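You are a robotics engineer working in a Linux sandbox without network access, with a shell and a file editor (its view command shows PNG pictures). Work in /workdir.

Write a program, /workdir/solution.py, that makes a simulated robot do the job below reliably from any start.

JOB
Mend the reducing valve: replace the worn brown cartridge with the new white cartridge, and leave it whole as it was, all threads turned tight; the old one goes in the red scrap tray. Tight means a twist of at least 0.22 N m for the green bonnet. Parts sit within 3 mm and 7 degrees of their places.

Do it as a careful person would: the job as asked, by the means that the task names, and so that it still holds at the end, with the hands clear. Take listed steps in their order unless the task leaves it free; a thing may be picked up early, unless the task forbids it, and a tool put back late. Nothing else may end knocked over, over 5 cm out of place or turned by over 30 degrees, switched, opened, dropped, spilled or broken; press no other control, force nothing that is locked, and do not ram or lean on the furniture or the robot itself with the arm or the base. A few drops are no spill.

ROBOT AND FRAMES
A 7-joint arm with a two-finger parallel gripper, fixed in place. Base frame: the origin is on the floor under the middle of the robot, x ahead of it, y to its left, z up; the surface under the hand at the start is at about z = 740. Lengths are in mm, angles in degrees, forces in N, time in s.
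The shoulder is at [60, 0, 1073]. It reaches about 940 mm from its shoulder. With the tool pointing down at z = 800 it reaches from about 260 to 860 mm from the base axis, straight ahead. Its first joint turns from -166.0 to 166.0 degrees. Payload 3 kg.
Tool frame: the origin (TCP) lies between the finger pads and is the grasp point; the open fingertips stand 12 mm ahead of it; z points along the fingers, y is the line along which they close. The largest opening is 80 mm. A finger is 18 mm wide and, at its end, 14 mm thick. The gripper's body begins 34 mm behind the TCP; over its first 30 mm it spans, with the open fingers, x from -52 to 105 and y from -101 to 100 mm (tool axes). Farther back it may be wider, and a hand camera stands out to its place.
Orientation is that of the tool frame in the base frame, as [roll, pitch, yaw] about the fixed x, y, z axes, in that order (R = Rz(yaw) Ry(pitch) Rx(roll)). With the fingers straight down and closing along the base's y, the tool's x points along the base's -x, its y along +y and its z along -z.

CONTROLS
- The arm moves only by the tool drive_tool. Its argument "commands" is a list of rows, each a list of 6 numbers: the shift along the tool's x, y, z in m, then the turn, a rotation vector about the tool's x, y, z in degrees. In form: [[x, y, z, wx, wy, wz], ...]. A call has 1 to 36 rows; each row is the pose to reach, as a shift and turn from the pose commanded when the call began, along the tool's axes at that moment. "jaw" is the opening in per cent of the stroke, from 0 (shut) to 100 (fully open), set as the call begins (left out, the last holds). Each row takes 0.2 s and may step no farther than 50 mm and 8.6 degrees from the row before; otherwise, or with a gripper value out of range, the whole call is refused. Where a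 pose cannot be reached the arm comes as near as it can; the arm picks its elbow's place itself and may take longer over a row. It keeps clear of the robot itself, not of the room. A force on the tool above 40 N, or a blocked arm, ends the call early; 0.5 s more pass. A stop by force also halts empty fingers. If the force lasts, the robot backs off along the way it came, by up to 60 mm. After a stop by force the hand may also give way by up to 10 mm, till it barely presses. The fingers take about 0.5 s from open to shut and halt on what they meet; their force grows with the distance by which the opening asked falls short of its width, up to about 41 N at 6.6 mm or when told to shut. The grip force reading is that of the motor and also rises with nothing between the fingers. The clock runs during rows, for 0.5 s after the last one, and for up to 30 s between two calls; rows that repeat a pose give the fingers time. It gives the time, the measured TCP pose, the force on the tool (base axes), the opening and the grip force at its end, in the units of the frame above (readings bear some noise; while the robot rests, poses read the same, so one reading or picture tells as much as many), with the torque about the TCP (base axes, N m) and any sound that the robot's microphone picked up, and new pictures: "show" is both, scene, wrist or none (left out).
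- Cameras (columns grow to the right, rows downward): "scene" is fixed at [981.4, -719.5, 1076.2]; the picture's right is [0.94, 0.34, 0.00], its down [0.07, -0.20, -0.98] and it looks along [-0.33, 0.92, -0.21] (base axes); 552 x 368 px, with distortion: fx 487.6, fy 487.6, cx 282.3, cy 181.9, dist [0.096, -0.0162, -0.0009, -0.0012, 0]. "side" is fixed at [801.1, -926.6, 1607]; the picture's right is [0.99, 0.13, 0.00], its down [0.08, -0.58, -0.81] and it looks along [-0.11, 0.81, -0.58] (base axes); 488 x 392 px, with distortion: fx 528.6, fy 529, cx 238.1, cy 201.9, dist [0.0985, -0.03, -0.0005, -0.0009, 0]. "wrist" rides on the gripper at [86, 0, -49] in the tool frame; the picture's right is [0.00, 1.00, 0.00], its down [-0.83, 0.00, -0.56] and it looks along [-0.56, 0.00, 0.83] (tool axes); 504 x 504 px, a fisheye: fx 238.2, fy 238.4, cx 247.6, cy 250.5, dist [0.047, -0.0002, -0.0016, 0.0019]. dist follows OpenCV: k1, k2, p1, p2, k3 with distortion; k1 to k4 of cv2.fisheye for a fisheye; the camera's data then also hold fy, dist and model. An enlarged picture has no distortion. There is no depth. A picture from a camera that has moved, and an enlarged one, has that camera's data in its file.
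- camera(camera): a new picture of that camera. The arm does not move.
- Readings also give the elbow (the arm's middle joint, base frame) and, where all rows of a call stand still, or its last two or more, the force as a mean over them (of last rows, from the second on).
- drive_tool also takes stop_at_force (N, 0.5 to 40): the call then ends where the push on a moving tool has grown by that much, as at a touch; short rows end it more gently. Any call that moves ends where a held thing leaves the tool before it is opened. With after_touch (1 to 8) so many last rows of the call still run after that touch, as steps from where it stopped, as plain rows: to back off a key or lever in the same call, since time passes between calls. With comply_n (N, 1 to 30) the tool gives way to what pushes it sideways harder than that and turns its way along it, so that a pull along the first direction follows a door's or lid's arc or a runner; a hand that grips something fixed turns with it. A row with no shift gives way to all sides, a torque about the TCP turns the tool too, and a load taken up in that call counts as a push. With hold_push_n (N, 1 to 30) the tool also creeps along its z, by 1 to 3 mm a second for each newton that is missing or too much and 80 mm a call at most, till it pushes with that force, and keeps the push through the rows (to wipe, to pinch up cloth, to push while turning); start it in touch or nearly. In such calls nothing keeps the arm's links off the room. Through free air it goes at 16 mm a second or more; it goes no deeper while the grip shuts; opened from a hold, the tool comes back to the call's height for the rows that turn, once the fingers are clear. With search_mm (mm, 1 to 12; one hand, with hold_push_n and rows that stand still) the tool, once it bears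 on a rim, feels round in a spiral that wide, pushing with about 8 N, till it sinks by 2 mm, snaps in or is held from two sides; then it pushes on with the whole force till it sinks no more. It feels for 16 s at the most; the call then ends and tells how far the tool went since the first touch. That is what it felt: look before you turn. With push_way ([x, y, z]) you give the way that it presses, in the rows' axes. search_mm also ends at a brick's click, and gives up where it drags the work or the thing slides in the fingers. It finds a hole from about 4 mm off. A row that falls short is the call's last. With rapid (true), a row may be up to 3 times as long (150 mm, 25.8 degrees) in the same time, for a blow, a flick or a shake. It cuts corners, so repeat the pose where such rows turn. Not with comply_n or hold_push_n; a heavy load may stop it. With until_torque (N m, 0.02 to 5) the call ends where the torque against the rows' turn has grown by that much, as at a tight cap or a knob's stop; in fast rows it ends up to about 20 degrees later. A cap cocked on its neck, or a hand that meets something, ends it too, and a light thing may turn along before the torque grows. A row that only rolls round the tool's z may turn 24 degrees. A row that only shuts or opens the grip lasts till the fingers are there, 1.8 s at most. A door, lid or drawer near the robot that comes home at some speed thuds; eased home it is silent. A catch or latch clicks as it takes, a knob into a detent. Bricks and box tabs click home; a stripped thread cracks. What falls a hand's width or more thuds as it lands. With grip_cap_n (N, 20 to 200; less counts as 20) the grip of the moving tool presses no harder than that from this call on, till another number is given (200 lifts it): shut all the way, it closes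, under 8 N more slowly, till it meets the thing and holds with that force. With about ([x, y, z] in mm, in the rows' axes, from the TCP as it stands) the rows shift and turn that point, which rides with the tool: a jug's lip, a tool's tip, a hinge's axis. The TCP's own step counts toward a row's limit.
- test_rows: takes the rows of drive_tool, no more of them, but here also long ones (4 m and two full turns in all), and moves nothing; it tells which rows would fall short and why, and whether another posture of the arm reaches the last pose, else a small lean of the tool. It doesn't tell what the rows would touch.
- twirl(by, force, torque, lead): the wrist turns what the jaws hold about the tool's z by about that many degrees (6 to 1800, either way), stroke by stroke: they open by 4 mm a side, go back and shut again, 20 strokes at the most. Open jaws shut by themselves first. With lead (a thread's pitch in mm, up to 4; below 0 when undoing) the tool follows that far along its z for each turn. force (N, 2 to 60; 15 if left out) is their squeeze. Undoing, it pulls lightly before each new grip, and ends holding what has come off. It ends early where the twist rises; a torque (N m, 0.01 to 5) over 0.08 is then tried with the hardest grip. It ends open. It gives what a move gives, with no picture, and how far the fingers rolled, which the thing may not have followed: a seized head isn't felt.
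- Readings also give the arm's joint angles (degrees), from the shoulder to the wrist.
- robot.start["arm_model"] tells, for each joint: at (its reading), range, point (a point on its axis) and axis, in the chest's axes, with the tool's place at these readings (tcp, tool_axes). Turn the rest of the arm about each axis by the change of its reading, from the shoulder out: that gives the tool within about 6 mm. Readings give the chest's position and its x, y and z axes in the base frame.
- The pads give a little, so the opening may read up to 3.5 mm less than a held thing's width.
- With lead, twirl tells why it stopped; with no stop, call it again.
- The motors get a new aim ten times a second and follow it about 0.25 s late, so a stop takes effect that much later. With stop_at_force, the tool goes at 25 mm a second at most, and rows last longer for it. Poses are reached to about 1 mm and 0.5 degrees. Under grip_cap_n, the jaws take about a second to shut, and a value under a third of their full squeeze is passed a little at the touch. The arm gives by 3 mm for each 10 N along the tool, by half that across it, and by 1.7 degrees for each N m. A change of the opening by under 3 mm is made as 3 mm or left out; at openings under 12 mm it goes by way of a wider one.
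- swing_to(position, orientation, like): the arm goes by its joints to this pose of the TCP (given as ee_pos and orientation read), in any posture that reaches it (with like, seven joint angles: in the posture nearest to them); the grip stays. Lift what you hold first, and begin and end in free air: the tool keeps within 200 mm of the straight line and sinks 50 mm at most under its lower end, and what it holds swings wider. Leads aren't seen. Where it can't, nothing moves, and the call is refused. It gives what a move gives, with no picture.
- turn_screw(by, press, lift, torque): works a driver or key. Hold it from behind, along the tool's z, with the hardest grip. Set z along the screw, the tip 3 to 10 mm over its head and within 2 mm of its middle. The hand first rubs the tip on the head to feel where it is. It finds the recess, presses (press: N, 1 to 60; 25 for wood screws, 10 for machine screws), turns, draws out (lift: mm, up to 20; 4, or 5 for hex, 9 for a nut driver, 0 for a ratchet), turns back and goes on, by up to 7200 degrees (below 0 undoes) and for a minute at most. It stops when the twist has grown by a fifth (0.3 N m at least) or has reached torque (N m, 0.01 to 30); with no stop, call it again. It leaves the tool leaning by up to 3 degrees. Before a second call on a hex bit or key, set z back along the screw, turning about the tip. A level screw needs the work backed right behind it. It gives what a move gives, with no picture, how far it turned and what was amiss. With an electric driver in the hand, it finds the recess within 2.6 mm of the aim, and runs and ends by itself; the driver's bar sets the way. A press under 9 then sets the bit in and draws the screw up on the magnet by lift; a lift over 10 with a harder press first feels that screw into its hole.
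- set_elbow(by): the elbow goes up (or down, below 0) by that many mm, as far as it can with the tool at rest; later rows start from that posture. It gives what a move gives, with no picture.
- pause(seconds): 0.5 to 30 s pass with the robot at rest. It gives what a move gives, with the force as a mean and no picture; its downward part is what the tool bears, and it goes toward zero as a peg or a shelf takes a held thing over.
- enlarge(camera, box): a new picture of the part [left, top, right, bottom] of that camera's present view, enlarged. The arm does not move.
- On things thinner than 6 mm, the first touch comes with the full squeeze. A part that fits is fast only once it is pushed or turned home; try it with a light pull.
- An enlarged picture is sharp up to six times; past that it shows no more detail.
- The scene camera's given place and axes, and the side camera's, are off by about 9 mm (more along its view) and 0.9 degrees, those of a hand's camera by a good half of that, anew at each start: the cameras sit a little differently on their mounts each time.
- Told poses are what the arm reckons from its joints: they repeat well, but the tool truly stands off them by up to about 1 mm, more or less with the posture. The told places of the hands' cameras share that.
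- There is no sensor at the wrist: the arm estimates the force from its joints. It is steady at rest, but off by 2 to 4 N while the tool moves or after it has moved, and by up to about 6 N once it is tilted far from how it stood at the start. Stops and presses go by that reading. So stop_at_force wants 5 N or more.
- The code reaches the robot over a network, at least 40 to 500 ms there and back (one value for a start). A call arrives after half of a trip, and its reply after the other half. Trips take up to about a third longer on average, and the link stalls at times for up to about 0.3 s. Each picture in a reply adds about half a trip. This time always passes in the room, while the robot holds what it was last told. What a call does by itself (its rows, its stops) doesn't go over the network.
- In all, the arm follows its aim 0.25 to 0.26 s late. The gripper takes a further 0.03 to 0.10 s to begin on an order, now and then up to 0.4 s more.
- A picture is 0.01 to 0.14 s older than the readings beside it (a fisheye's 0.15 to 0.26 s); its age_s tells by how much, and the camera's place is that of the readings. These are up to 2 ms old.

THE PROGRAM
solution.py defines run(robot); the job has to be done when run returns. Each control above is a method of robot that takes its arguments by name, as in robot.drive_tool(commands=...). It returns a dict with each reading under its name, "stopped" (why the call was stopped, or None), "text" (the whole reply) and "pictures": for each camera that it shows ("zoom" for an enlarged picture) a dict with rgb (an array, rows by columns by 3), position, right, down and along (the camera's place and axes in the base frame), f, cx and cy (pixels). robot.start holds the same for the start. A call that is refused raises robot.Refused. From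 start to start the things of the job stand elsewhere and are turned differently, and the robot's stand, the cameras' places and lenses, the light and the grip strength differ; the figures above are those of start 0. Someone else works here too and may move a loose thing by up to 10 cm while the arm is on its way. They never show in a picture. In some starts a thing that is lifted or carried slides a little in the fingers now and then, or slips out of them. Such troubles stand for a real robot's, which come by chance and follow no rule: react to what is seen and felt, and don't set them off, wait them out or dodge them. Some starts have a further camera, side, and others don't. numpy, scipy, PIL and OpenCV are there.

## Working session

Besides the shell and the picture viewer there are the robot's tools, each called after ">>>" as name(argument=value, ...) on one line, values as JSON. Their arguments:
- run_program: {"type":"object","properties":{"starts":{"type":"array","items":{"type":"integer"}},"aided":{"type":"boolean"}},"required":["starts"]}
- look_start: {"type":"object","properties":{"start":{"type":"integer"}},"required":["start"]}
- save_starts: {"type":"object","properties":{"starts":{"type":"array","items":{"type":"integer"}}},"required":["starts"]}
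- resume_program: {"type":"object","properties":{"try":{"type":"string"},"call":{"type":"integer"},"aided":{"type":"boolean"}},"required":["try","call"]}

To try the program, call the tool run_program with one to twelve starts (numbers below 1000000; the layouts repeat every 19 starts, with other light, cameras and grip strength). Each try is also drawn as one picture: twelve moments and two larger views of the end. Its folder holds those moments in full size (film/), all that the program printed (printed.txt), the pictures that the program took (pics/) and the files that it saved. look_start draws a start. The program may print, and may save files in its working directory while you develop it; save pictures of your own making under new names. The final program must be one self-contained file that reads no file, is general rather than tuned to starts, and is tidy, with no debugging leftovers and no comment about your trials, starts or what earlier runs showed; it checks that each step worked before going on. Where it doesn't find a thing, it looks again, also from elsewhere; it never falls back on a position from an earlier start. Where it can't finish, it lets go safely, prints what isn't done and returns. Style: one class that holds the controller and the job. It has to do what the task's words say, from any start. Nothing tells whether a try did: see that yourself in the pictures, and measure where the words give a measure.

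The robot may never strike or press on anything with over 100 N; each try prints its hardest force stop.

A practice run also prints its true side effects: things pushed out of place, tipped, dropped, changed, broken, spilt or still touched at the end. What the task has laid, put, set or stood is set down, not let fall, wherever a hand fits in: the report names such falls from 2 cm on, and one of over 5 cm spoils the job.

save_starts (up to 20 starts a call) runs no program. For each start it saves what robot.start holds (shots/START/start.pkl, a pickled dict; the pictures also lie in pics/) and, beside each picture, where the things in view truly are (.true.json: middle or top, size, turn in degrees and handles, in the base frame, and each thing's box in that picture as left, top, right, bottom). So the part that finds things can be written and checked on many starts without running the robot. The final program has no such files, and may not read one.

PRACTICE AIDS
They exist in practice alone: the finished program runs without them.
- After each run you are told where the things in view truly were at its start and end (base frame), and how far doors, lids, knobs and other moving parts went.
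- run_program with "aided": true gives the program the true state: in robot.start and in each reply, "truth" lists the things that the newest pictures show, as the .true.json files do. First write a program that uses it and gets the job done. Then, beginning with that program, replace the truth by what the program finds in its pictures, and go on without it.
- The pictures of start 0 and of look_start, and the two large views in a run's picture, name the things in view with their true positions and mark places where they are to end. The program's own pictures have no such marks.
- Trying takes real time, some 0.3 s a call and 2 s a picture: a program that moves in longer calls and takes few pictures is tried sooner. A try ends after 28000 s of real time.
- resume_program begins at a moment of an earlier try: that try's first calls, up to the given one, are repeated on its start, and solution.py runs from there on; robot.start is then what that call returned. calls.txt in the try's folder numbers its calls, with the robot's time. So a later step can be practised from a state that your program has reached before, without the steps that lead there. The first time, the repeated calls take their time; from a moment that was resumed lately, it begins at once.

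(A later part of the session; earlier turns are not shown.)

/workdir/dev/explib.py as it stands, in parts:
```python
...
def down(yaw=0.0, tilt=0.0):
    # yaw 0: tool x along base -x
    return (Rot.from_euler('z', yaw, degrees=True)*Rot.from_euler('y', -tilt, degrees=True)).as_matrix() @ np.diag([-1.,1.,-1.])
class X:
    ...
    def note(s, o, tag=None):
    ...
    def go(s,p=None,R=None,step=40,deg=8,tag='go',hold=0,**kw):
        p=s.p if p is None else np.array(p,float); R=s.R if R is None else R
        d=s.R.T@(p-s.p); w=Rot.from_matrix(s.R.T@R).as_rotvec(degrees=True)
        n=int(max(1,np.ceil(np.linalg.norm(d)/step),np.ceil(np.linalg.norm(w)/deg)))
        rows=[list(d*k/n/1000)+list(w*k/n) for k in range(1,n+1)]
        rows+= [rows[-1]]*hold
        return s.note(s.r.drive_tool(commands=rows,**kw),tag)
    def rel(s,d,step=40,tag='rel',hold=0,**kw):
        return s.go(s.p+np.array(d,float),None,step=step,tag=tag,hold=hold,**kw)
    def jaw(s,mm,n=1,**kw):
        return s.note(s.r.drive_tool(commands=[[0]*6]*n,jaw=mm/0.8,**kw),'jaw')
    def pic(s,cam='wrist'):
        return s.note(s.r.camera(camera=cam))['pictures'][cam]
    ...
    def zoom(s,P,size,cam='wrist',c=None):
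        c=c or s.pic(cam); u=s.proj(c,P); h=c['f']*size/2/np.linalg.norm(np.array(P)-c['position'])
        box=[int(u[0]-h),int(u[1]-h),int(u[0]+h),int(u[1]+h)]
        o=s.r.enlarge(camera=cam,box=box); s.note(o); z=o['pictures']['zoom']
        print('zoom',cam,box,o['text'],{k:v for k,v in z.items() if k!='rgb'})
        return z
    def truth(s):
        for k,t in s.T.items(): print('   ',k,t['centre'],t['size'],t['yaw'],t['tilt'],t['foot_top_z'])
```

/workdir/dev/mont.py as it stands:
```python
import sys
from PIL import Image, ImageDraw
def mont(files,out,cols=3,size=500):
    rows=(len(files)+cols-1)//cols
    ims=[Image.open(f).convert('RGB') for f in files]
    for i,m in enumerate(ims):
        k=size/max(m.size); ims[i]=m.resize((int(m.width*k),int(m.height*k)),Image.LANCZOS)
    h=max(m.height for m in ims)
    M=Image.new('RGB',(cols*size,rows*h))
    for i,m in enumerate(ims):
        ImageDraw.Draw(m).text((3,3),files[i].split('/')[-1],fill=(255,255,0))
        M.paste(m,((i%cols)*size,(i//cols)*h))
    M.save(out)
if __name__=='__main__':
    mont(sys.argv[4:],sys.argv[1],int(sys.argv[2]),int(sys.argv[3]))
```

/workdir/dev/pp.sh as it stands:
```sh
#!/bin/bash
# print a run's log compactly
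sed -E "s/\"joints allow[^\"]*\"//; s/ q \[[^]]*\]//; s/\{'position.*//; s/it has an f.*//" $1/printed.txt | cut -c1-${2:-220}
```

View /workdir/pics/m.png

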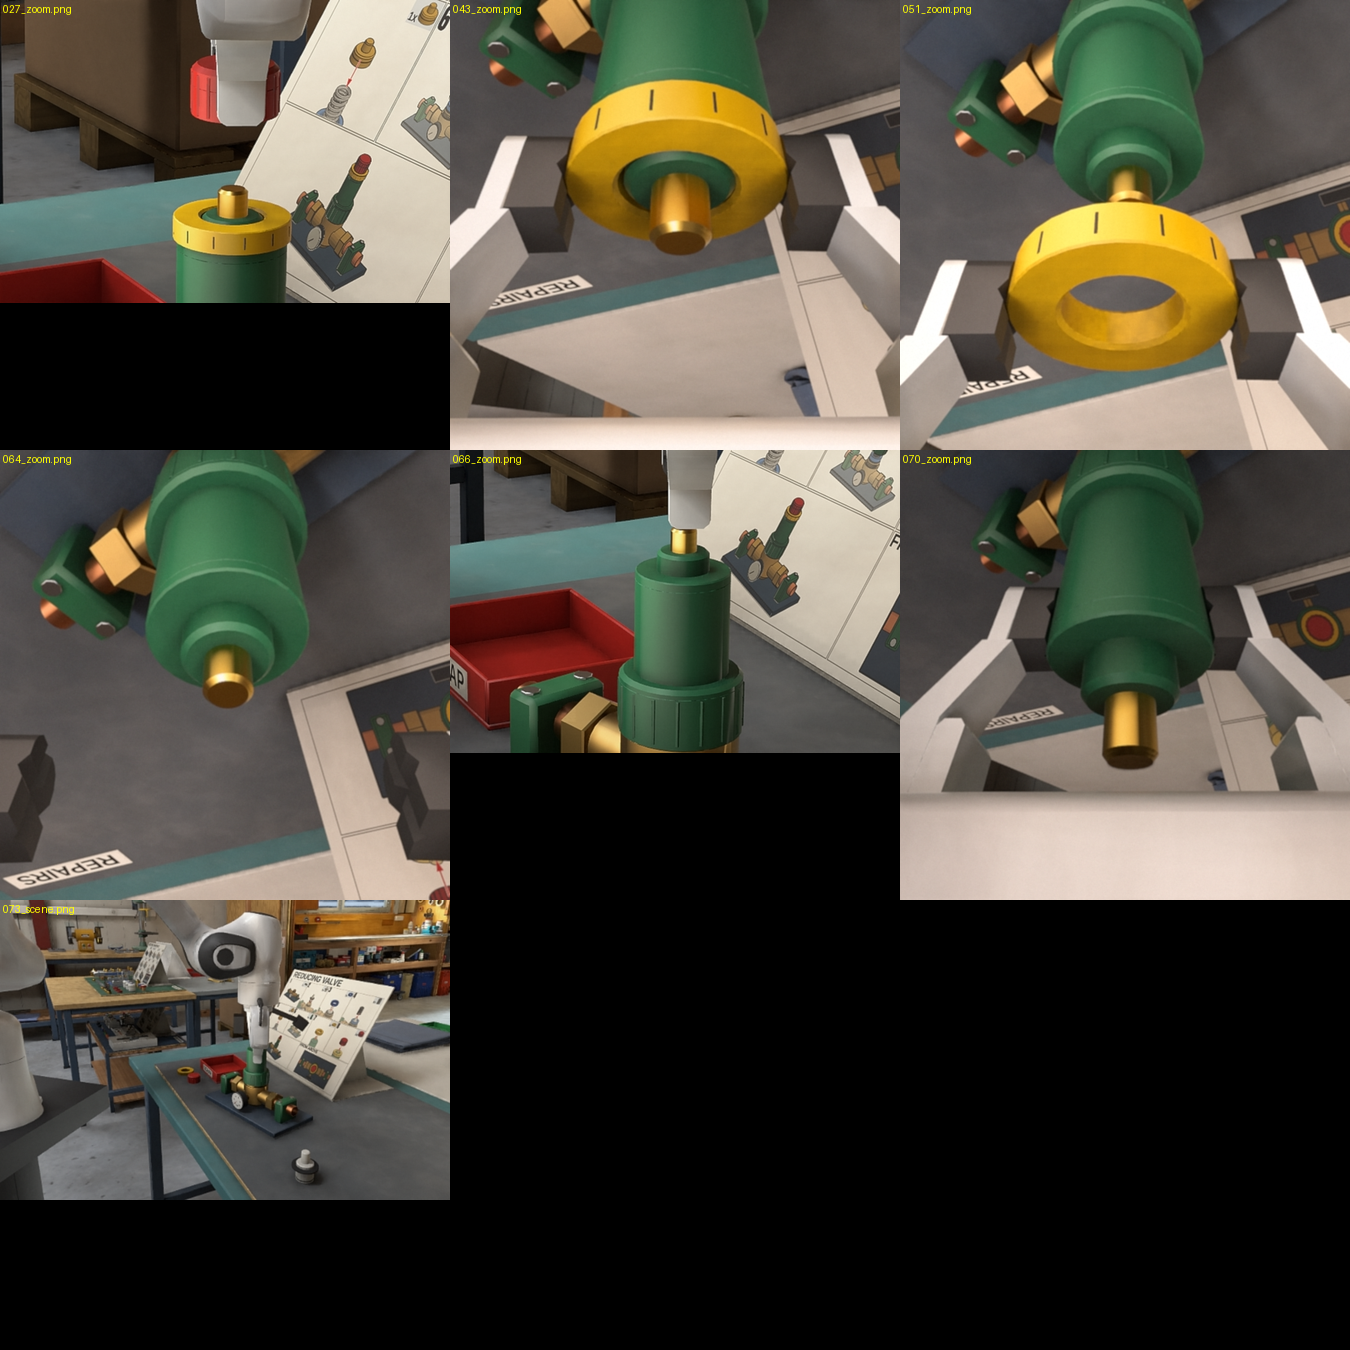

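```bash
cd /workdir; cat > dev/e3.py <<'E'
def run(robot):
    x=X(robot)
    V=np.array([585,192.])
    o=x.note(robot.twirl(by=-1080,force=40,lead=-2),'twirl')
    x.pic('scene'); x.truth()
    x.zoom([V[0],V[1],850],140,'scene')
E
cat dev/explib.py dev/e3.py > solution.py
```

```text
(no output)
```

>>> resume_program(try="004_start3", call=60, aided=true)

```text
start 3: the program ran to its end; ended at 193 s after 4 calls; force stops 0; side effects: rv bonnet is still touched; picture: runs/005_start3/film.png
truly, at the start (base frame, mm): reducing valve body middle [585.0, 192.0, 788.0], turned -32.0 degrees; white cartridge middle [730.0, -27.0, 775.0], turned -2.0 degrees; yellow scale ring middle [585.0, 192.0, 898.0], turned -32.0 degrees; green bonnet middle [585.0, 192.0, 864.0], turned -32.0 degrees; red setting knob middle [585.0, 192.0, 913.0], turned -32.0 degrees; red scrap tray top [440.0, 388.0, 753.0], turned -47.0 degrees; red scrap tray middle [440.0, 388.0, 764.0], turned -47.0 degrees; leaflet middle [673.0, 510.0, 882.0], turned -47.0 degrees
truly, at the end (base frame, mm): reducing valve body middle [585.0, 192.0, 788.0], turned -32.0 degrees; white cartridge middle [730.0, -27.0, 775.0], turned -2.0 degrees; yellow scale ring middle [330.0, 350.0, 753.0], turned -31.0 degrees; green bonnet middle [584.0, 192.0, 878.0], turned 20.0 degrees; red setting knob middle [380.0, 299.0, 759.0], turned -33.0 degrees; red scrap tray top [440.0, 387.0, 753.0], turned -47.0 degrees; grey kitting board middle [694.0, 255.0, 744.0], turned -47.0 degrees; red scrap tray middle [440.0, 387.0, 764.0], turned -47.0 degrees; leaflet middle [673.0, 510.0, 882.0], turned -47.0 degrees
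twirl t 191.4 p [584.1, 193.0, 901.0] o [179.9, 1.0, 69.1] F [0.6, 0.1, -0.9] M [0.13, 0.05, -0.17] gap 43.0 33.0 q [-29.2, 24.9, 50.4, 123.6, -28.9, 44.3, -208.9] | it has come off its thread and is still held ['fingers rolled: -770.0', 'strokes: 5', 'stopped: it has come off its thread and is still held']
    reducing valve body [585.0, 192.0, 788.0] [240.0, 120.0, 78.0] -32.0 0 [749.0, 827.0]
    white cartridge [730.0, -27.0, 775.0] [45.0, 45.0, 52.0] -2.0 0 [749.0, 801.0]
    yellow scale ring [330.0, 350.0, 753.0] [47.0, 47.0, 9.0] -31.0 0 [749.0, 758.0]
    green bonnet [584.0, 192.0, 878.0] [58.0, 58.0, 98.0] 20.0 1 [828.0, 927.0]
    red setting knob [380.0, 299.0, 759.0] [34.0, 34.0, 20.0] -33.0 0 [749.0, 769.0]
    grey kitting board [694.0, 255.0, 744.0] [860.0, 530.0, 9.0] -47.0 0 [740.0, 749.0]
    red scrap tray [440.0, 387.0, 764.0] [130.0, 110.0, 30.0] -47.0 0 [749.0, 779.0]
    leaflet [673.0, 510.0, 882.0] [420.0, 193.0, 265.0] -47.0 0 [749.0, 1014.0]
zoom scene [275, 164, 351, 241] 4.84 times; it has an f, cx and cy of its own {'position': array([ 796. , -600.1, 1159.9]), 'right': array([0.95, 0.32, 0.  ]), 'down': array([ 0.1 , -0.3 , -0.95]), 'along': array([-0.31,  0.9 , -0.31]), 'f': 2311.5, 'cx': 127.7, 'cy': 86.6, 'age_s': 0.129}
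```

```bash
cd /workdir; cat > dev/e4.py <<'E'
def setdown(x,xy,z,open_to,zsafe=1000):
    x.go([x.p[0],x.p[1],zsafe])
    x.go([xy[0],xy[1],zsafe])
    x.go([xy[0],xy[1],z+8],hold=1)
    x.rel([0,0,-14],step=2,stop_at_force=5,tag='touch')
    x.jaw(open_to)
    x.go([xy[0],xy[1],zsafe])
def run(robot):
    x=X(robot)
    V=np.array([585,192.])
    x.go([V[0],V[1],x.p[2]+5],down(69.1-180))
    for i in range(4):
        x.go([V[0],V[1],x.p[2]+20],down(69.1-180),step=5)
    x.zoom([V[0],V[1],870],140,'scene')
    x.go([V[0],V[1],1010],down(69.1-180))
    x.go([V[0],V[1],1010],down(18))
    x.zoom([V[0],V[1],860],100,'scene')
    x.zoom([V[0],V[1],860],100,'side')
    x.truth()
    setdown(x,[740,100],749+73,70,1010)
    x.go([V[0],V[1],1010],down(18))
    x.go([V[0],V[1],910],down(18),hold=1)
    x.zoom([V[0],V[1],855],100)
    x.go([V[0]+60,V[1]+20,910],down(18),hold=1)
    x.zoom([V[0],V[1],855],100)
    x.truth()
E
cat dev/explib.py dev/e4.py > solution.py
```

```text
(no output)
```

>>> resume_program(try="005_start3", call=64, aided=true)

```text
start 3: the program ran to its end; ended at 219 s after 26 calls; force stops 0; side effects: none; picture: runs/006_start3/film.png
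truly, at the start (base frame, mm): reducing valve body middle [585.0, 192.0, 788.0], turned -32.0 degrees; white cartridge middle [730.0, -27.0, 775.0], turned -2.0 degrees; yellow scale ring middle [585.0, 192.0, 898.0], turned -32.0 degrees; green bonnet middle [585.0, 192.0, 864.0], turned -32.0 degrees; red setting knob middle [585.0, 192.0, 913.0], turned -32.0 degrees; red scrap tray top [440.0, 388.0, 753.0], turned -47.0 degrees; red scrap tray middle [440.0, 388.0, 764.0], turned -47.0 degrees; leaflet middle [673.0, 510.0, 882.0], turned -47.0 degrees
truly, at the end (base frame, mm): reducing valve body middle [585.0, 192.0, 788.0], turned -32.0 degrees; white cartridge middle [730.0, -27.0, 775.0], turned -2.0 degrees; blue slip ring middle [585.0, 192.0, 835.0], turned -32.0 degrees; steel spring middle [584.0, 192.0, 853.0], turned -32.0 degrees; brass spring cup middle [584.0, 193.0, 875.0], turned -36.0 degrees; yellow scale ring middle [330.0, 350.0, 753.0], turned -31.0 degrees; green bonnet middle [585.0, 192.0, 872.0], turned 45.0 degrees; red setting knob middle [380.0, 299.0, 759.0], turned -33.0 degrees; red scrap tray top [440.0, 387.0, 753.0], turned -47.0 degrees; grey kitting board middle [694.0, 255.0, 744.0], turned -47.0 degrees; red scrap tray middle [440.0, 387.0, 764.0], turned -47.0 degrees; leaflet middle [673.0, 510.0, 882.0], turned -47.0 degrees
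row 1: joint 2, 7 at its end (1 is at the shoulder); short by 1.0 mm and 7.0 degrees)', "joints allow a turn about the tool's z of: [330.0, 0.0]"]
go t 216.0 p [588.9, 188.4, 993.3] o [180.0, -0.4, 94.0] F [-0.7, -0.4, 0.0] M [0.15, -0.03, -0.02] gap 69.8 0.1 q [-47.5, 99.2, 110.8, 114.7, -89.7, 112.4, -208.4] | None ['out of reach, approached as far as the arm can: row 1 (row 1: joint 2, 7 at its end (1 is at the shoulder); short by 6.0 mm and 7.0 degrees)', "joints allow a turn about the tool's z of: [330.0, 0.0]"]
zoom wrist [185, 149, 302, 265] 4.01 times; it has an f, cx and cy of its own {'position': array([ 582.1,  273.2, 1041.8]), 'right': array([ 1.  ,  0.07, -0.  ]), 'down': array([ 0.06, -0.83,  0.56]), 'along': array([ 0.04, -0.56, -0.83]), 'f': 954.9, 'cx': 270.2, 'cy': 441.4, 'age_s': 0.183}
go t 217.7 p [587.7, 189.0, 993.1] o [-180.0, -0.4, 94.5] F [0.7, 0.3, -0.3] M [0.13, 0.17, -0.04] gap 69.8 0.1 q [-47.5, 99.2, 110.8, 114.9, -89.6, 112.4, -208.8] | None ['out of reach, approached as far as the arm can: row 1 (row 1: joint 2, 7 at its end (1 is at the shoulder); short by 7.0 mm and 7.0 degrees)', "joints allow a turn about the tool's z of: [330.0, 0.0]"]
zoom wrist [187, 149, 303, 266] 4.03 times; it has an f, cx and cy of its own {'position': array([ 580.2,  273.9, 1041.9]), 'right': array([ 1.  ,  0.08, -0.  ]), 'down': array([ 0.07, -0.83,  0.56]), 'along': array([ 0.04, -0.55, -0.83]), 'f': 960.6, 'cx': 263.5, 'cy': 440.3, 'age_s': 0.184}
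    reducing valve body [585.0, 192.0, 788.0] [240.0, 120.0, 78.0] -32.0 0 [749.0, 827.0]
    white cartridge [730.0, -27.0, 775.0] [45.0, 45.0, 52.0] -2.0 0 [749.0, 801.0]
    yellow scale ring [330.0, 350.0, 753.0] [47.0, 47.0, 9.0] -31.0 0 [749.0, 758.0]
    green bonnet [585.0, 192.0, 872.0] [58.0, 58.0, 98.0] 45.0 0 [823.0, 921.0]
    red setting knob [380.0, 299.0, 759.0] [34.0, 34.0, 20.0] -33.0 0 [749.0, 769.0]
    grey kitting board [694.0, 255.0, 744.0] [860.0, 530.0, 9.0] -47.0 0 [740.0, 749.0]
    red scrap tray [440.0, 387.0, 764.0] [130.0, 110.0, 30.0] -47.0 0 [749.0, 779.0]
    leaflet [673.0, 510.0, 882.0] [420.0, 193.0, 265.0] -47.0 0 [749.0, 1014.0]
    blue slip ring [585.0, 192.0, 835.0] [45.0, 45.0, 10.0] -32.0 0 [830.0, 840.0]
    steel spring [584.0, 192.0, 853.0] [25.0, 25.0, 36.0] -32.0 0 [835.0, 871.0]
    brass spring cup [584.0, 193.0, 875.0] [33.0, 33.0, 20.0] -36.0 0 [865.0, 885.0]
    worn brown cartridge [585.0, 192.0, 829.0] [45.0, 45.0, 52.0] -32.0 0 [803.0, 855.0]
```

```bash
cd /workdir; d=$(ls -d runs/* | tail -1); dev/pp.sh $d | grep -v '^  ' | head -9; tail -1 $d/calls.txt; python3 dev/mont.py pics/m.png 3 480 $(ls $d/pics/*zoom.png | tail -5)
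```

```text
go t 193.6 p [585.2, 192.8, 906.9] o [179.9, 0.1, 69.1] F [-0.4, 0.3, 0.6] M [0.09, -0.05, -0.17] gap 43.0 33.0 | None []
go t 195.3 p [585.1, 191.4, 926.5] o [-179.9, -0.1, 69.0] F [0.3, -0.5, 0.4] M [0.16, -0.01, -0.06] gap 43.0 32.9 | None []
go t 197.1 p [585.1, 192.3, 946.4] o [-179.9, -0.1, 69.0] F [0.4, 0.2, -1.5] M [0.05, 0.09, -0.03] gap 43.0 32.8 | None []
go t 199.0 p [584.7, 191.7, 966.7] o [-179.9, -0.1, 69.4] F [-0.8, 0.2, -1.3] M [0.11, -0.01, -0.06] gap 43.0 33.4 | None []
go t 200.8 p [585.1, 191.9, 986.2] o [179.7, 0.3, 69.3] F [-0.3, 0.3, -0.5] M [0.09, -0.01, -0.08] gap 42.8 32.5 | None []
zoom scene [275, 154, 351, 231] 4.83 times; 
go t 202.8 p [585.0, 192.4, 1010.3] o [-180.0, -0.1, 68.8] F [0.9, 0.3, -0.2] M [0.04, 0.17, -0.06] gap 42.8 31.9 | None []
go t 204.7 p [585.3, 191.1, 1011.0] o [180.0, -0.4, 95.0] F [-0.3, 1.3, -1.1] M [-0.03, 0.05, -0.01] gap 42.8 32.2 | None ['out of reach, approached as far as the arm can: row 4 (row 4: joint 2, 7 at its end (1 is at the
zoom scene [286, 170, 340, 225] 6.76 times; 
90 218.4 s enlarge
```

View /workdir/pics/m.png

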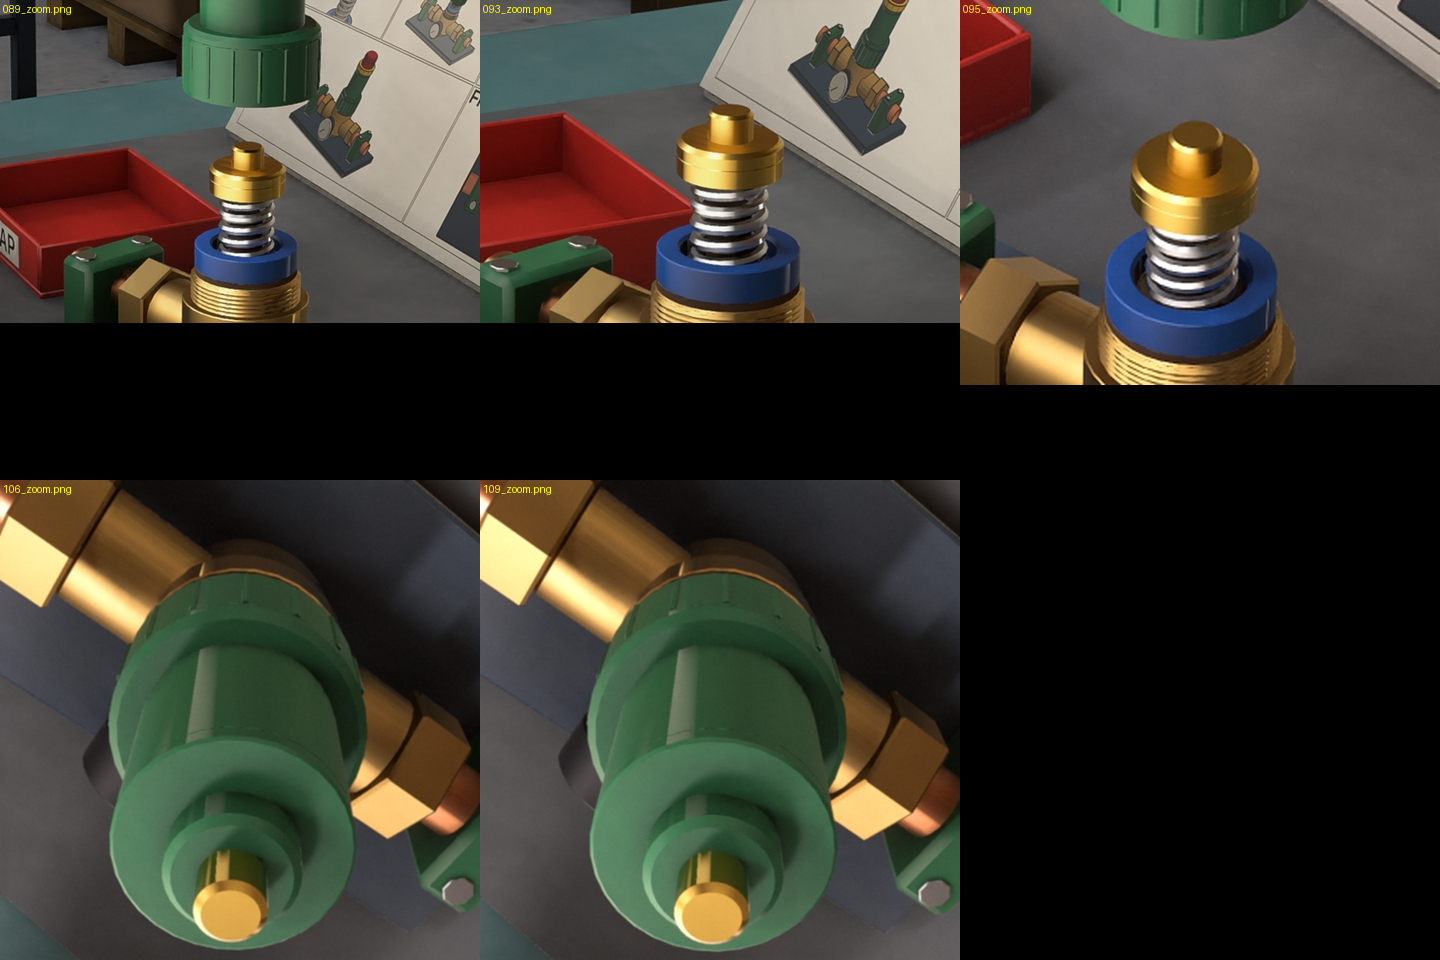

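```bash
cd /workdir; grep -n '202.8' runs/006_start3/calls.txt; cat > dev/e5.py <<'E'
def setdown(x,xy,z,open_to,zsafe=1000):
    x.go([x.p[0],x.p[1],zsafe])
    x.go([xy[0],xy[1],zsafe])
    x.go([xy[0],xy[1],z+8],hold=1)
    x.rel([0,0,-14],step=2,stop_at_force=5,tag='touch')
    x.jaw(open_to)
    x.go([xy[0],xy[1],x.p[2]+45],hold=1)
    x.zoom([xy[0],xy[1],z-8],80)
    x.go([xy[0],xy[1],zsafe])
def run(robot):
    x=X(robot)
    V=np.array([585,192.])
    x.go([V[0],V[1],1010],down(130))
    x.go([V[0],V[1],1010],down(18))
    x.note(robot.swing_to(position=[V[0],V[1],1010],orientation=[180,0,-162],like=[18,6,0,121,0,52,0]),'swing')
    setdown(x,[740,100],749+73,70,1010)
    R=down(18)
    x.go([V[0],V[1],1010],R)
    x.go([V[0],V[1],910],R,hold=1)
    x.zoom([V[0],V[1],860],80)
    for name,z,op,xy,foot in (('cup',877,55,[640,0],865),('spring',866,50,[560,60],835),('ring',843,65,[680,50],830),('cart',852,40,[440,388],803-4)):
        x.jaw(op)
        x.go([V[0],V[1],z+25],R,hold=1)
        x.go([V[0],V[1],z],R,hold=1)
        x.jaw(0,n=3)
        x.zoom([V[0],V[1],z-5],70)
        for i in range(4):
            x.note(robot.drive_tool(commands=[[0,0,-0.003,0,0,0]]*3),'pull '+name)
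        x.go([V[0],V[1],z+55],R,step=10,hold=1)
        x.zoom([V[0],V[1],z+5],90)
        x.zoom([V[0],V[1],z+20],120,'scene')
        setdown(x,xy,749+z-foot,op,930)
        x.go([V[0],V[1],930],R)
    x.go([V[0],V[1],870],R,hold=1)
    x.zoom([V[0],V[1],825],80)
    x.truth()
E
cat dev/explib.py dev/e5.py > solution.py
```

```text
72:72 202.8 s drive_tool
```

>>> resume_program(try="006_start3", call=72, aided=true)

```text
start 3: the program ran to its end; ended at 345 s after 119 calls; force stops 1, the hardest at 93 N; side effects: none; picture: runs/007_start3/film.png
truly, at the start (base frame, mm): reducing valve body middle [585.0, 192.0, 788.0], turned -32.0 degrees; white cartridge middle [730.0, -27.0, 775.0], turned -2.0 degrees; yellow scale ring middle [585.0, 192.0, 898.0], turned -32.0 degrees; green bonnet middle [585.0, 192.0, 864.0], turned -32.0 degrees; red setting knob middle [585.0, 192.0, 913.0], turned -32.0 degrees; red scrap tray top [440.0, 388.0, 753.0], turned -47.0 degrees; red scrap tray middle [440.0, 388.0, 764.0], turned -47.0 degrees; leaflet middle [673.0, 510.0, 882.0], turned -47.0 degrees
truly, at the end (base frame, mm): reducing valve body middle [584.0, 193.0, 788.0], turned -32.0 degrees; white cartridge middle [730.0, -27.0, 775.0], turned -2.0 degrees; blue slip ring middle [680.0, 49.0, 754.0], turned -30.0 degrees; steel spring middle [561.0, 58.0, 767.0], turned -33.0 degrees; brass spring cup middle [640.0, -2.0, 759.0], turned -32.0 degrees; yellow scale ring middle [330.0, 350.0, 753.0], turned -31.0 degrees; green bonnet middle [740.0, 99.0, 798.0], turned 151.0 degrees; red setting knob middle [380.0, 299.0, 759.0], turned -33.0 degrees; worn brown cartridge middle [442.0, 387.0, 779.0], turned -29.0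 degrees; red scrap tray top [440.0, 387.0, 753.0], turned -47.0 degrees; grey kitting board middle [694.0, 255.0, 744.0], turned -47.0 degrees; red scrap tray middle [440.0, 387.0, 764.0], turned -47.0 degrees; leaflet middle [673.0, 510.0, 882.0], turned -47.0 degrees
None ["joints allow a turn about the tool's z of: [130.0, -280.0]", 'stops so far: 1, the hardest at 93 N']
zoom wrist [177, 205, 318, 347] 3.32 times; it has an f, cx and cy of its own {'position': array([356.5, 360.4, 895.7]), 'right': array([-0.31,  0.95,  0.  ]), 'down': array([0.78, 0.25, 0.57]), 'along': array([ 0.54,  0.18, -0.82]), 'f': 789.8, 'cx': 252.2, 'cy': 157.5, 'age_s': 0.171}
go t 340.3 p [439.9, 388.8, 930.8] o [179.9, 0.4, -162.1] F [1.5, 1.1, -0.8] M [0.01, 0.17, -0.12] gap 39.8 0.0 q [30.3, 10.6, 15.4, 128.1, -4.4, 41.3, 30.9] | None ["joints allow a turn about the tool's z of: [90.0, -270.0]", 'stops so far: 1, the hardest at 93 N']
go t 342.7 p [585.4, 191.9, 930.6] o [-179.9, -0.3, -161.8] F [-0.1, 2.0, -0.1] M [-0.21, 0.05, -0.06] gap 39.8 0.0 q [14.3, 12.8, 5.9, 124.3, -2.0, 43.3, 3.3] | None ["joints allow a turn about the tool's z of: [120.0, -220.0]", 'stops so far: 1, the hardest at 93 N']
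go t 344.0 p [585.3, 192.1, 869.6] o [-179.9, 0.2, -162.3] F [-0.9, 1.2, 0.2] M [0.13, -0.18, -0.07] gap 39.8 0.1 q [14.7, 19.5, 5.3, 125.6, -3.3, 34.8, 4.8] | None ["joints allow a turn about the tool's z of: [150.0, -250.0]", 'stops so far: 1, the hardest at 93 N']
zoom wrist [173, 211, 323, 361] 3.05 times; it has an f, cx and cy of its own {'position': array([502.5, 165.4, 917.8]), 'right': array([-0.3 ,  0.95, -0.  ]), 'down': array([0.79, 0.25, 0.57]), 'along': array([ 0.54,  0.17, -0.82]), 'f': 727.5, 'cx': 250.5, 'cy': 128.7, 'age_s': 0.192}
    reducing valve body [584.0, 193.0, 788.0] [240.0, 120.0, 78.0] -32.0 0 [749.0, 827.0]
    white cartridge [730.0, -27.0, 775.0] [45.0, 45.0, 52.0] -2.0 0 [749.0, 801.0]
    yellow scale ring [330.0, 350.0, 753.0] [47.0, 47.0, 9.0] -31.0 0 [749.0, 758.0]
    green bonnet [740.0, 99.0, 798.0] [58.0, 58.0, 98.0] 151.0 0 [749.0, 847.0]
    red setting knob [380.0, 299.0, 759.0] [34.0, 34.0, 20.0] -33.0 0 [749.0, 769.0]
    grey kitting board [694.0, 255.0, 744.0] [860.0, 530.0, 9.0] -47.0 0 [740.0, 749.0]
    red scrap tray [440.0, 387.0, 764.0] [130.0, 110.0, 30.0] -47.0 0 [749.0, 779.0]
    leaflet [673.0, 510.0, 882.0] [420.0, 193.0, 265.0] -47.0 0 [749.0, 1014.0]
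    blue slip ring [680.0, 49.0, 754.0] [45.0, 45.0, 10.0] -30.0 0 [749.0, 759.0]
    worn brown cartridge [442.0, 387.0, 779.0] [45.0, 45.0, 52.0] -29.0 0 [753.0, 805.0]
    steel spring [561.0, 58.0, 767.0] [25.0, 25.0, 36.0] -33.0 0 [749.0, 785.0]
    brass spring cup [640.0, -2.0, 759.0] [33.0, 33.0, 20.0] -32.0 0 [749.0, 769.0]
```

```bash
cd /workdir; d=$(ls -d runs/* | tail -1); dev/pp.sh $d 170| grep -E '^(swing|touch|pull|jaw.* 3[0-9]\.. \|)' | sed -E 's/ o \[[^]]*\]//; s/M \[[^]]*\]//'; tail -1 $d/calls.txt; python3 dev/mont.py pics/m.png 5 380 $(ls $d/pics/*zoom.png | tail -19)
```

```text
swing t 212.7 p [585.1, 192.0, 1010.1] F [-0.7, -0.2, -0.3]  gap 42.8 32.2 | None []
touch t 219.5 p [739.6, 100.0, 822.9] F [-0.8, 0.9, 0.1]  gap 42.8 31.9 | stopped in row 6: the force on the tool changed by a
jaw t 233.8 p [585.0, 192.0, 877.4] F [0.5, -1.3, -0.2]  gap 31.6 33.2 | None ['mean force: [0.43, -1.41, -0.18]', ]
pull cup t 236.0 p [584.8, 192.0, 880.3] F [-1.3, -1.0, -2.7]  gap 31.6 32.8 | None ['mean force: [-1.14, -1.07, -2.44]', ]
pull cup t 237.3 p [584.8, 192.0, 883.4] F [-0.4, -0.2, -1.7]  gap 31.6 33.0 | None ['mean force: [-0.37, -0.22, -1.84]', ]
pull cup t 238.7 p [584.8, 192.0, 885.9] F [-1.7, 0.8, -1.4]  gap 31.6 32.8 | None ['mean force: [-1.67, 0.77, -1.35]', ]
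pull cup t 240.1 p [584.7, 191.9, 889.4] F [0.0, 1.3, -0.8]  gap 31.6 33.5 | None ['mean force: [-0.13, 1.22, -0.73]', ]
touch t 250.4 p [640.8, -0.8, 761.2] F [-0.2, 0.3, 0.5]  gap 31.6 32.8 | stopped in row 6: the force on the tool changed by as
jaw t 262.1 p [584.7, 192.4, 865.3] F [1.8, -0.1, 0.6]  gap 24.1 33.2 | None ['mean force: [1.48, 0.41, 0.9]', ]
pull spring t 264.4 p [584.8, 192.3, 868.4] F [0.4, 3.4, 0.2]  gap 24.0 33.1 | None ['mean force: [0.62, 3.23, 0.13]', ]
pull spring t 265.8 p [584.8, 192.4, 871.4] F [-0.2, 1.1, 0.5]  gap 24.0 33.4 | None ['mean force: [-0.18, 1.17, 0.58]', ]
pull spring t 267.2 p [585.0, 192.3, 874.3] F [0.4, 0.3, -0.8]  gap 24.0 33.2 | None ['mean force: [0.33, 0.24, -0.77]', ]
pull spring t 268.5 p [584.7, 192.4, 877.3] F [0.5, -0.5, -0.3]  gap 24.0 32.6 | None ['mean force: [0.38, -0.53, -0.3]', ]
touch t 278.6 p [560.7, 59.5, 779.6] F [-0.4, -1.7, 2.2]  gap 24.0 32.6 | stopped in row 7: the force on the tool changed by a
jaw t 290.4 p [585.3, 192.4, 843.3] F [-0.7, -0.3, 0.4]  gap 43.2 33.5 | None ['mean force: [-0.97, 0.0, 0.75]', ]
pull ring t 292.6 p [585.3, 192.4, 846.2] F [-0.5, -0.7, -0.9]  gap 43.2 32.5 | None ['mean force: [-0.63, -0.67, -0.84]', ]
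pull ring t 294.0 p [585.2, 192.4, 849.1] F [-1.2, -0.5, -1.3]  gap 43.2 32.3 | None ['mean force: [-1.17, -0.61, -1.12]', ]
pull ring t 295.4 p [585.2, 192.3, 852.3] F [-0.7, -0.2, -1.0]  gap 43.2 32.8 | None ['mean force: [-0.68, -0.18, -0.82]', ]
pull ring t 296.8 p [585.2, 192.5, 855.5] F [0.0, 1.0, -1.2]  gap 43.2 32.7 | None ['mean force: [-0.02, 1.04, -1.14]', ]
touch t 307.3 p [679.7, 50.7, 773.3] F [-0.7, 0.9, 2.4]  gap 43.2 32.5 | stopped in row 3: the force on the tool changed by as
jaw t 319.2 p [584.3, 193.9, 852.8] F [-2.2, 3.8, 0.4]  gap 12.9 32.9 | None ['mean force: [-1.89, 2.74, 0.32]', , 'stops s
pull cart t 321.3 p [584.3, 193.7, 852.8] F [0.7, 3.2, -7.0]  gap 12.9 33.3 | None ['mean force: [0.68, 3.47, -7.03]', , 'st
pull cart t 322.7 p [584.1, 193.5, 853.0] F [2.2, 3.7, -13.1]  gap 12.9 32.7 | None ['mean force: [2.17, 3.79, -13.09]', , '
pull cart t 324.0 p [583.7, 193.3, 854.4] F [1.5, 3.8, -15.5]  gap 12.9 33.3 | None ['mean force: [1.37, 3.71, -15.49]', , 'st
pull cart t 325.4 p [583.2, 193.3, 857.8] F [-0.1, 3.6, -15.0]  gap 12.9 33.2 | None ['mean force: [-0.1, 3.56, -15.14]', , 
touch t 335.5 p [440.6, 387.4, 804.0] F [0.8, 1.9, 2.0]  gap 12.8 32.6 | stopped in row 5: the force on the tool changed by as 
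191 344.7 s enlarge
```

View /workdir/pics/m.png

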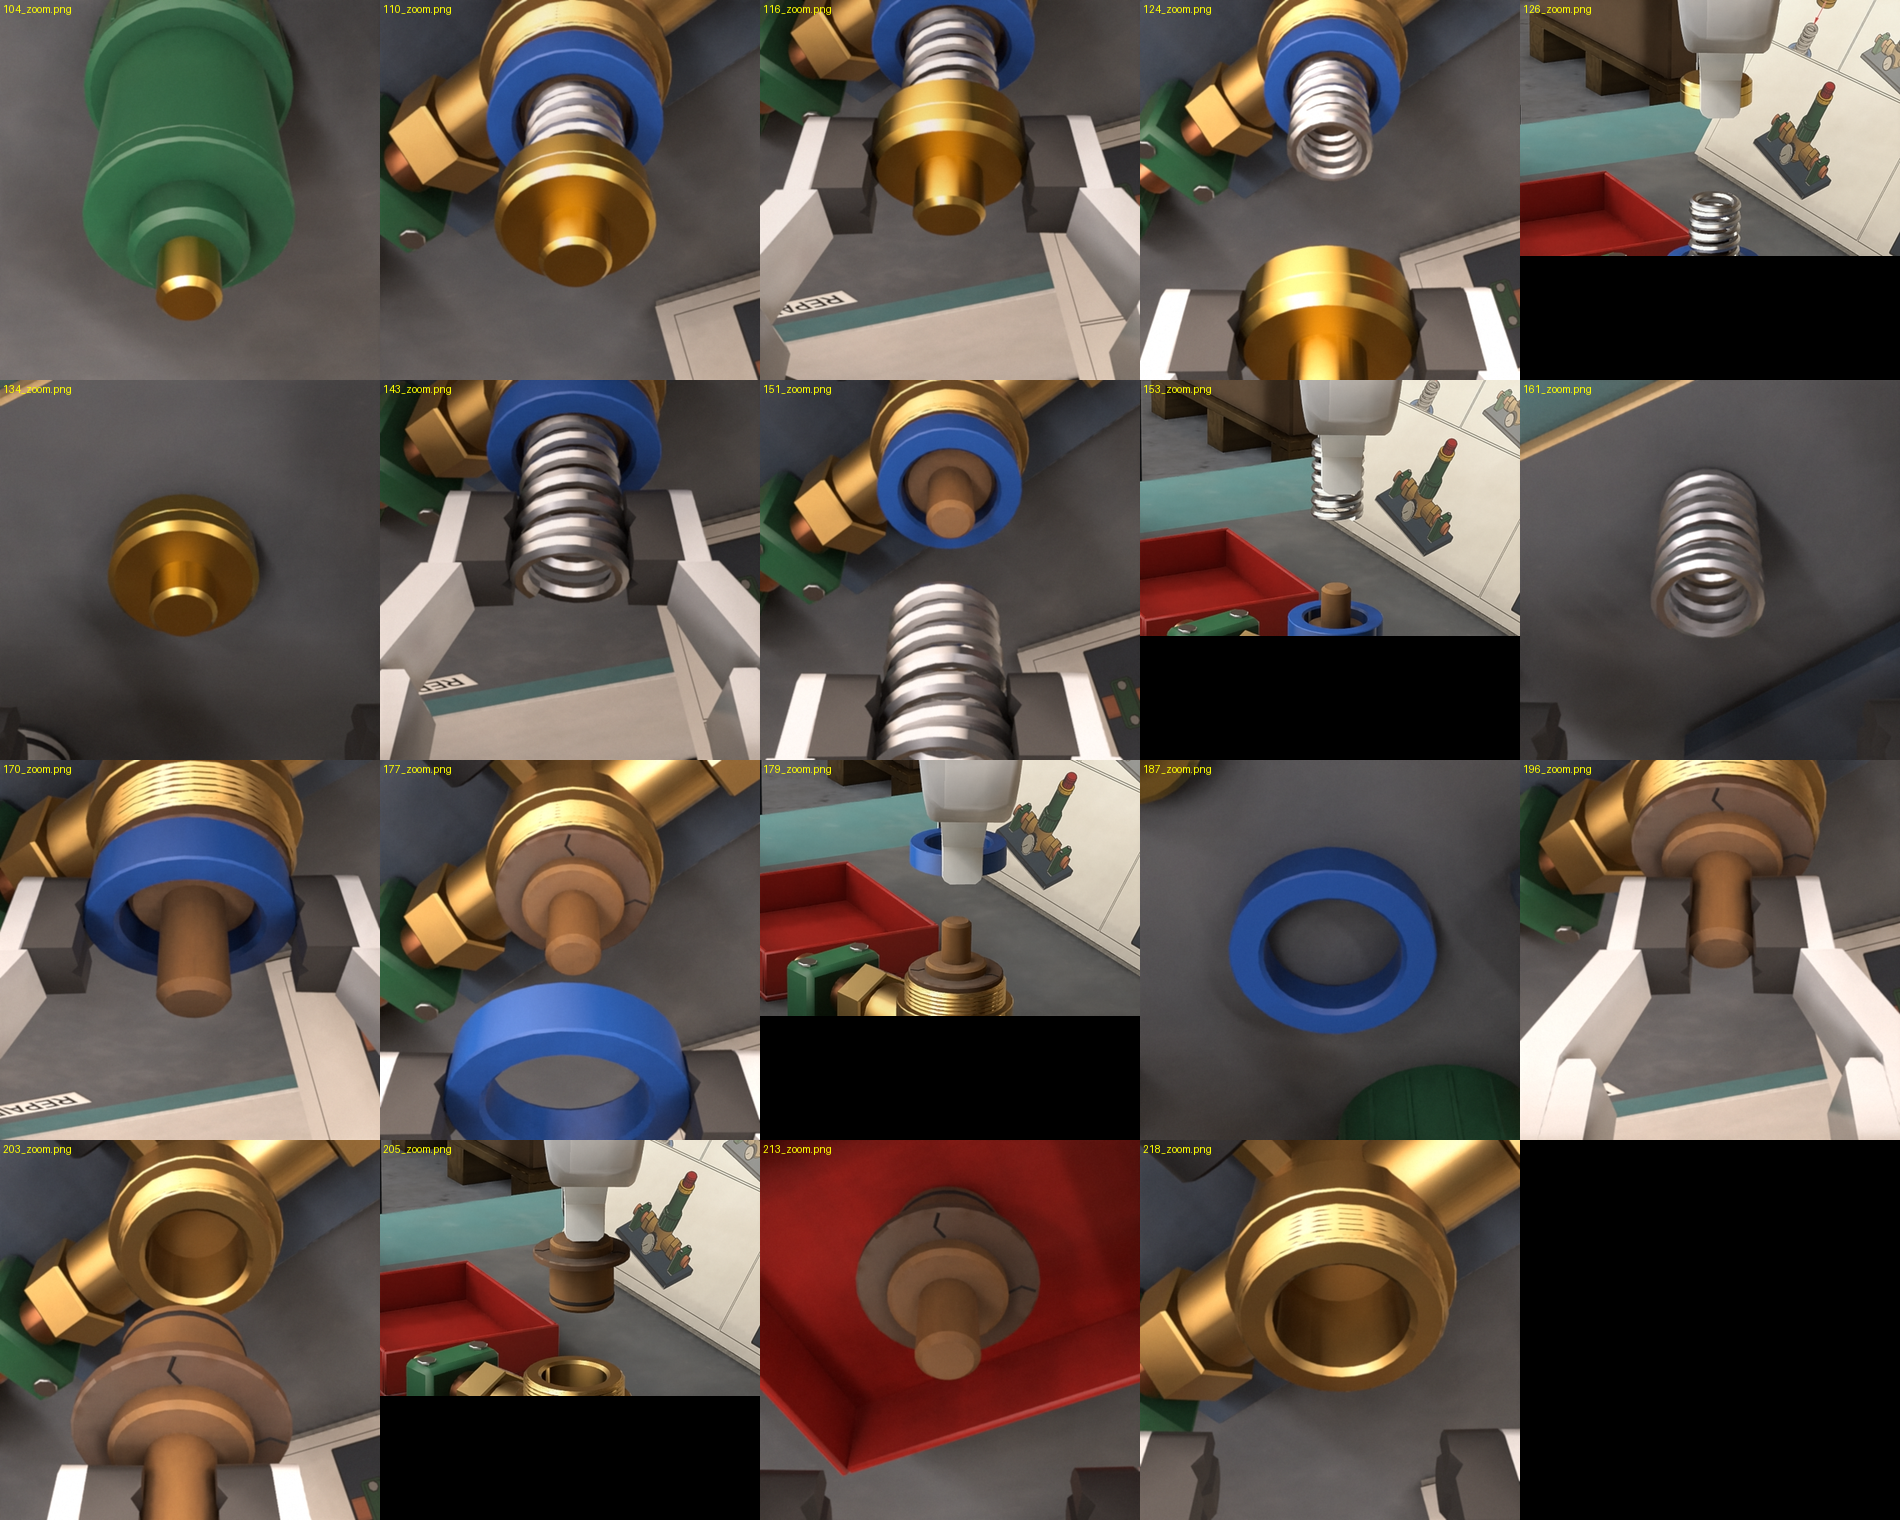

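```bash
cd /workdir; d=runs/007_start3; dev/pp.sh $d 420| grep -v '^zoom' | awk '$3>303 && $3<308 || $4>320 && $4<330 || $3>325 && $3<331' ; ls $d/film
```

```text
go t 303.9 p [680.2, 50.5, 930.1] o [-179.9, 0.0, -162.1] F [-1.2, 0.6, 1.4] M [-0.01, -0.02, -0.1] gap 43.2 32.8 | None []
go t 305.9 p [679.5, 50.8, 773.6] o [179.9, 0.0, -162.1] F [0.1, 0.0, 0.1] M [0.11, -0.06, -0.1] gap 43.2 33.2 | stopped in row 6: the force on the tool passed its limit at 93 N (the readings are from after the stop); the commanded pose is now the measured one [, 'stops so far: 1, the hardest at 93 N', 'stopped in row 6: the force on the tool passed its limit at 93 N (the readings are from after the stop); the comman
touch t 307.3 p [679.7, 50.7, 773.3] o [179.7, -0.2, -162.0] F [-0.7, 0.9, 2.4] M [0.26, 0.0, -0.12] gap 43.2 32.5 | stopped in row 3: the force on the tool changed by as much as was asked; the commanded pose now lies on the row's line, as far along as the tool got [, 'stops so far: 1, the hardest at 93 N', "stopped in row 3: the force on the tool changed by as much as was asked; the commanded pose now lies on the ro
pull cart t 321.3 p [584.3, 193.7, 852.8] o [179.7, -0.1, -162.0] F [0.7, 3.2, -7.0] M [0.33, -0.13, -0.11] gap 12.9 33.3 | None ['mean force: [0.68, 3.47, -7.03]', , 'stops so far: 1, the hardest at 93 N']
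pull cart t 322.7 p [584.1, 193.5, 853.0] o [179.7, -0.2, -162.0] F [2.2, 3.7, -13.1] M [0.37, -0.21, -0.09] gap 12.9 32.7 | None ['mean force: [2.17, 3.79, -13.09]', , 'stops so far: 1, the hardest at 93 N']
pull cart t 324.0 p [583.7, 193.3, 854.4] o [179.7, -0.4, -162.0] F [1.5, 3.8, -15.5] M [0.32, 0.1, -0.09] gap 12.9 33.3 | None ['mean force: [1.37, 3.71, -15.49]', , 'stops so far: 1, the hardest at 93 N']
pull cart t 325.4 p [583.2, 193.3, 857.8] o [179.7, -0.3, -162.0] F [-0.1, 3.6, -15.0] M [0.37, -0.17, -0.05] gap 12.9 33.2 | None ['mean force: [-0.1, 3.56, -15.14]', , 'stops so far: 1, the hardest at 93 N']
go t 327.3 p [586.8, 190.0, 913.7] o [179.9, 0.4, -162.0] F [0.8, -0.1, -0.1] M [0.15, 0.09, -0.07] gap 12.9 32.5 | None [, 'stops so far: 1, the hardest at 93 N']
go t 330.0 p [586.6, 190.2, 930.3] o [179.9, 0.4, -162.1] F [-0.1, 0.5, -1.1] M [-0.05, 0.06, -0.1] gap 12.9 33.6 | None [, 'stops so far: 1, the hardest at 93 N']
00_130s.png
01_191s.png
02_213s.png
03_224s.png
04_237s.png
05_243s.png
06_271s.png
07_272s.png
08_286s.png
09_301s.png
10_328s.png
11_345s.png
```

```bash
cd /workdir; grep -E ' (319.2|325.4|345|344.7|305.9) ' runs/007_start3/calls.txt; cat > dev/e6.py <<'E'
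def run(robot):
    x=X(robot)
    for i in range(12):
        x.note(robot.drive_tool(commands=[[0,0,-0.003,0,0,0]]*3,show='wrist'),'pull')
        print('   ',[(x.T[k]['centre'],x.T[k]['tilt'],x.T[k]['foot_top_z']) for k in ('reducing valve body','worn brown cartridge')])
E
cat dev/explib.py dev/e6.py > solution.py
```

```text
156 305.9 s drive_tool
167 319.2 s drive_tool
173 325.4 s drive_tool
191 344.7 s enlarge
```

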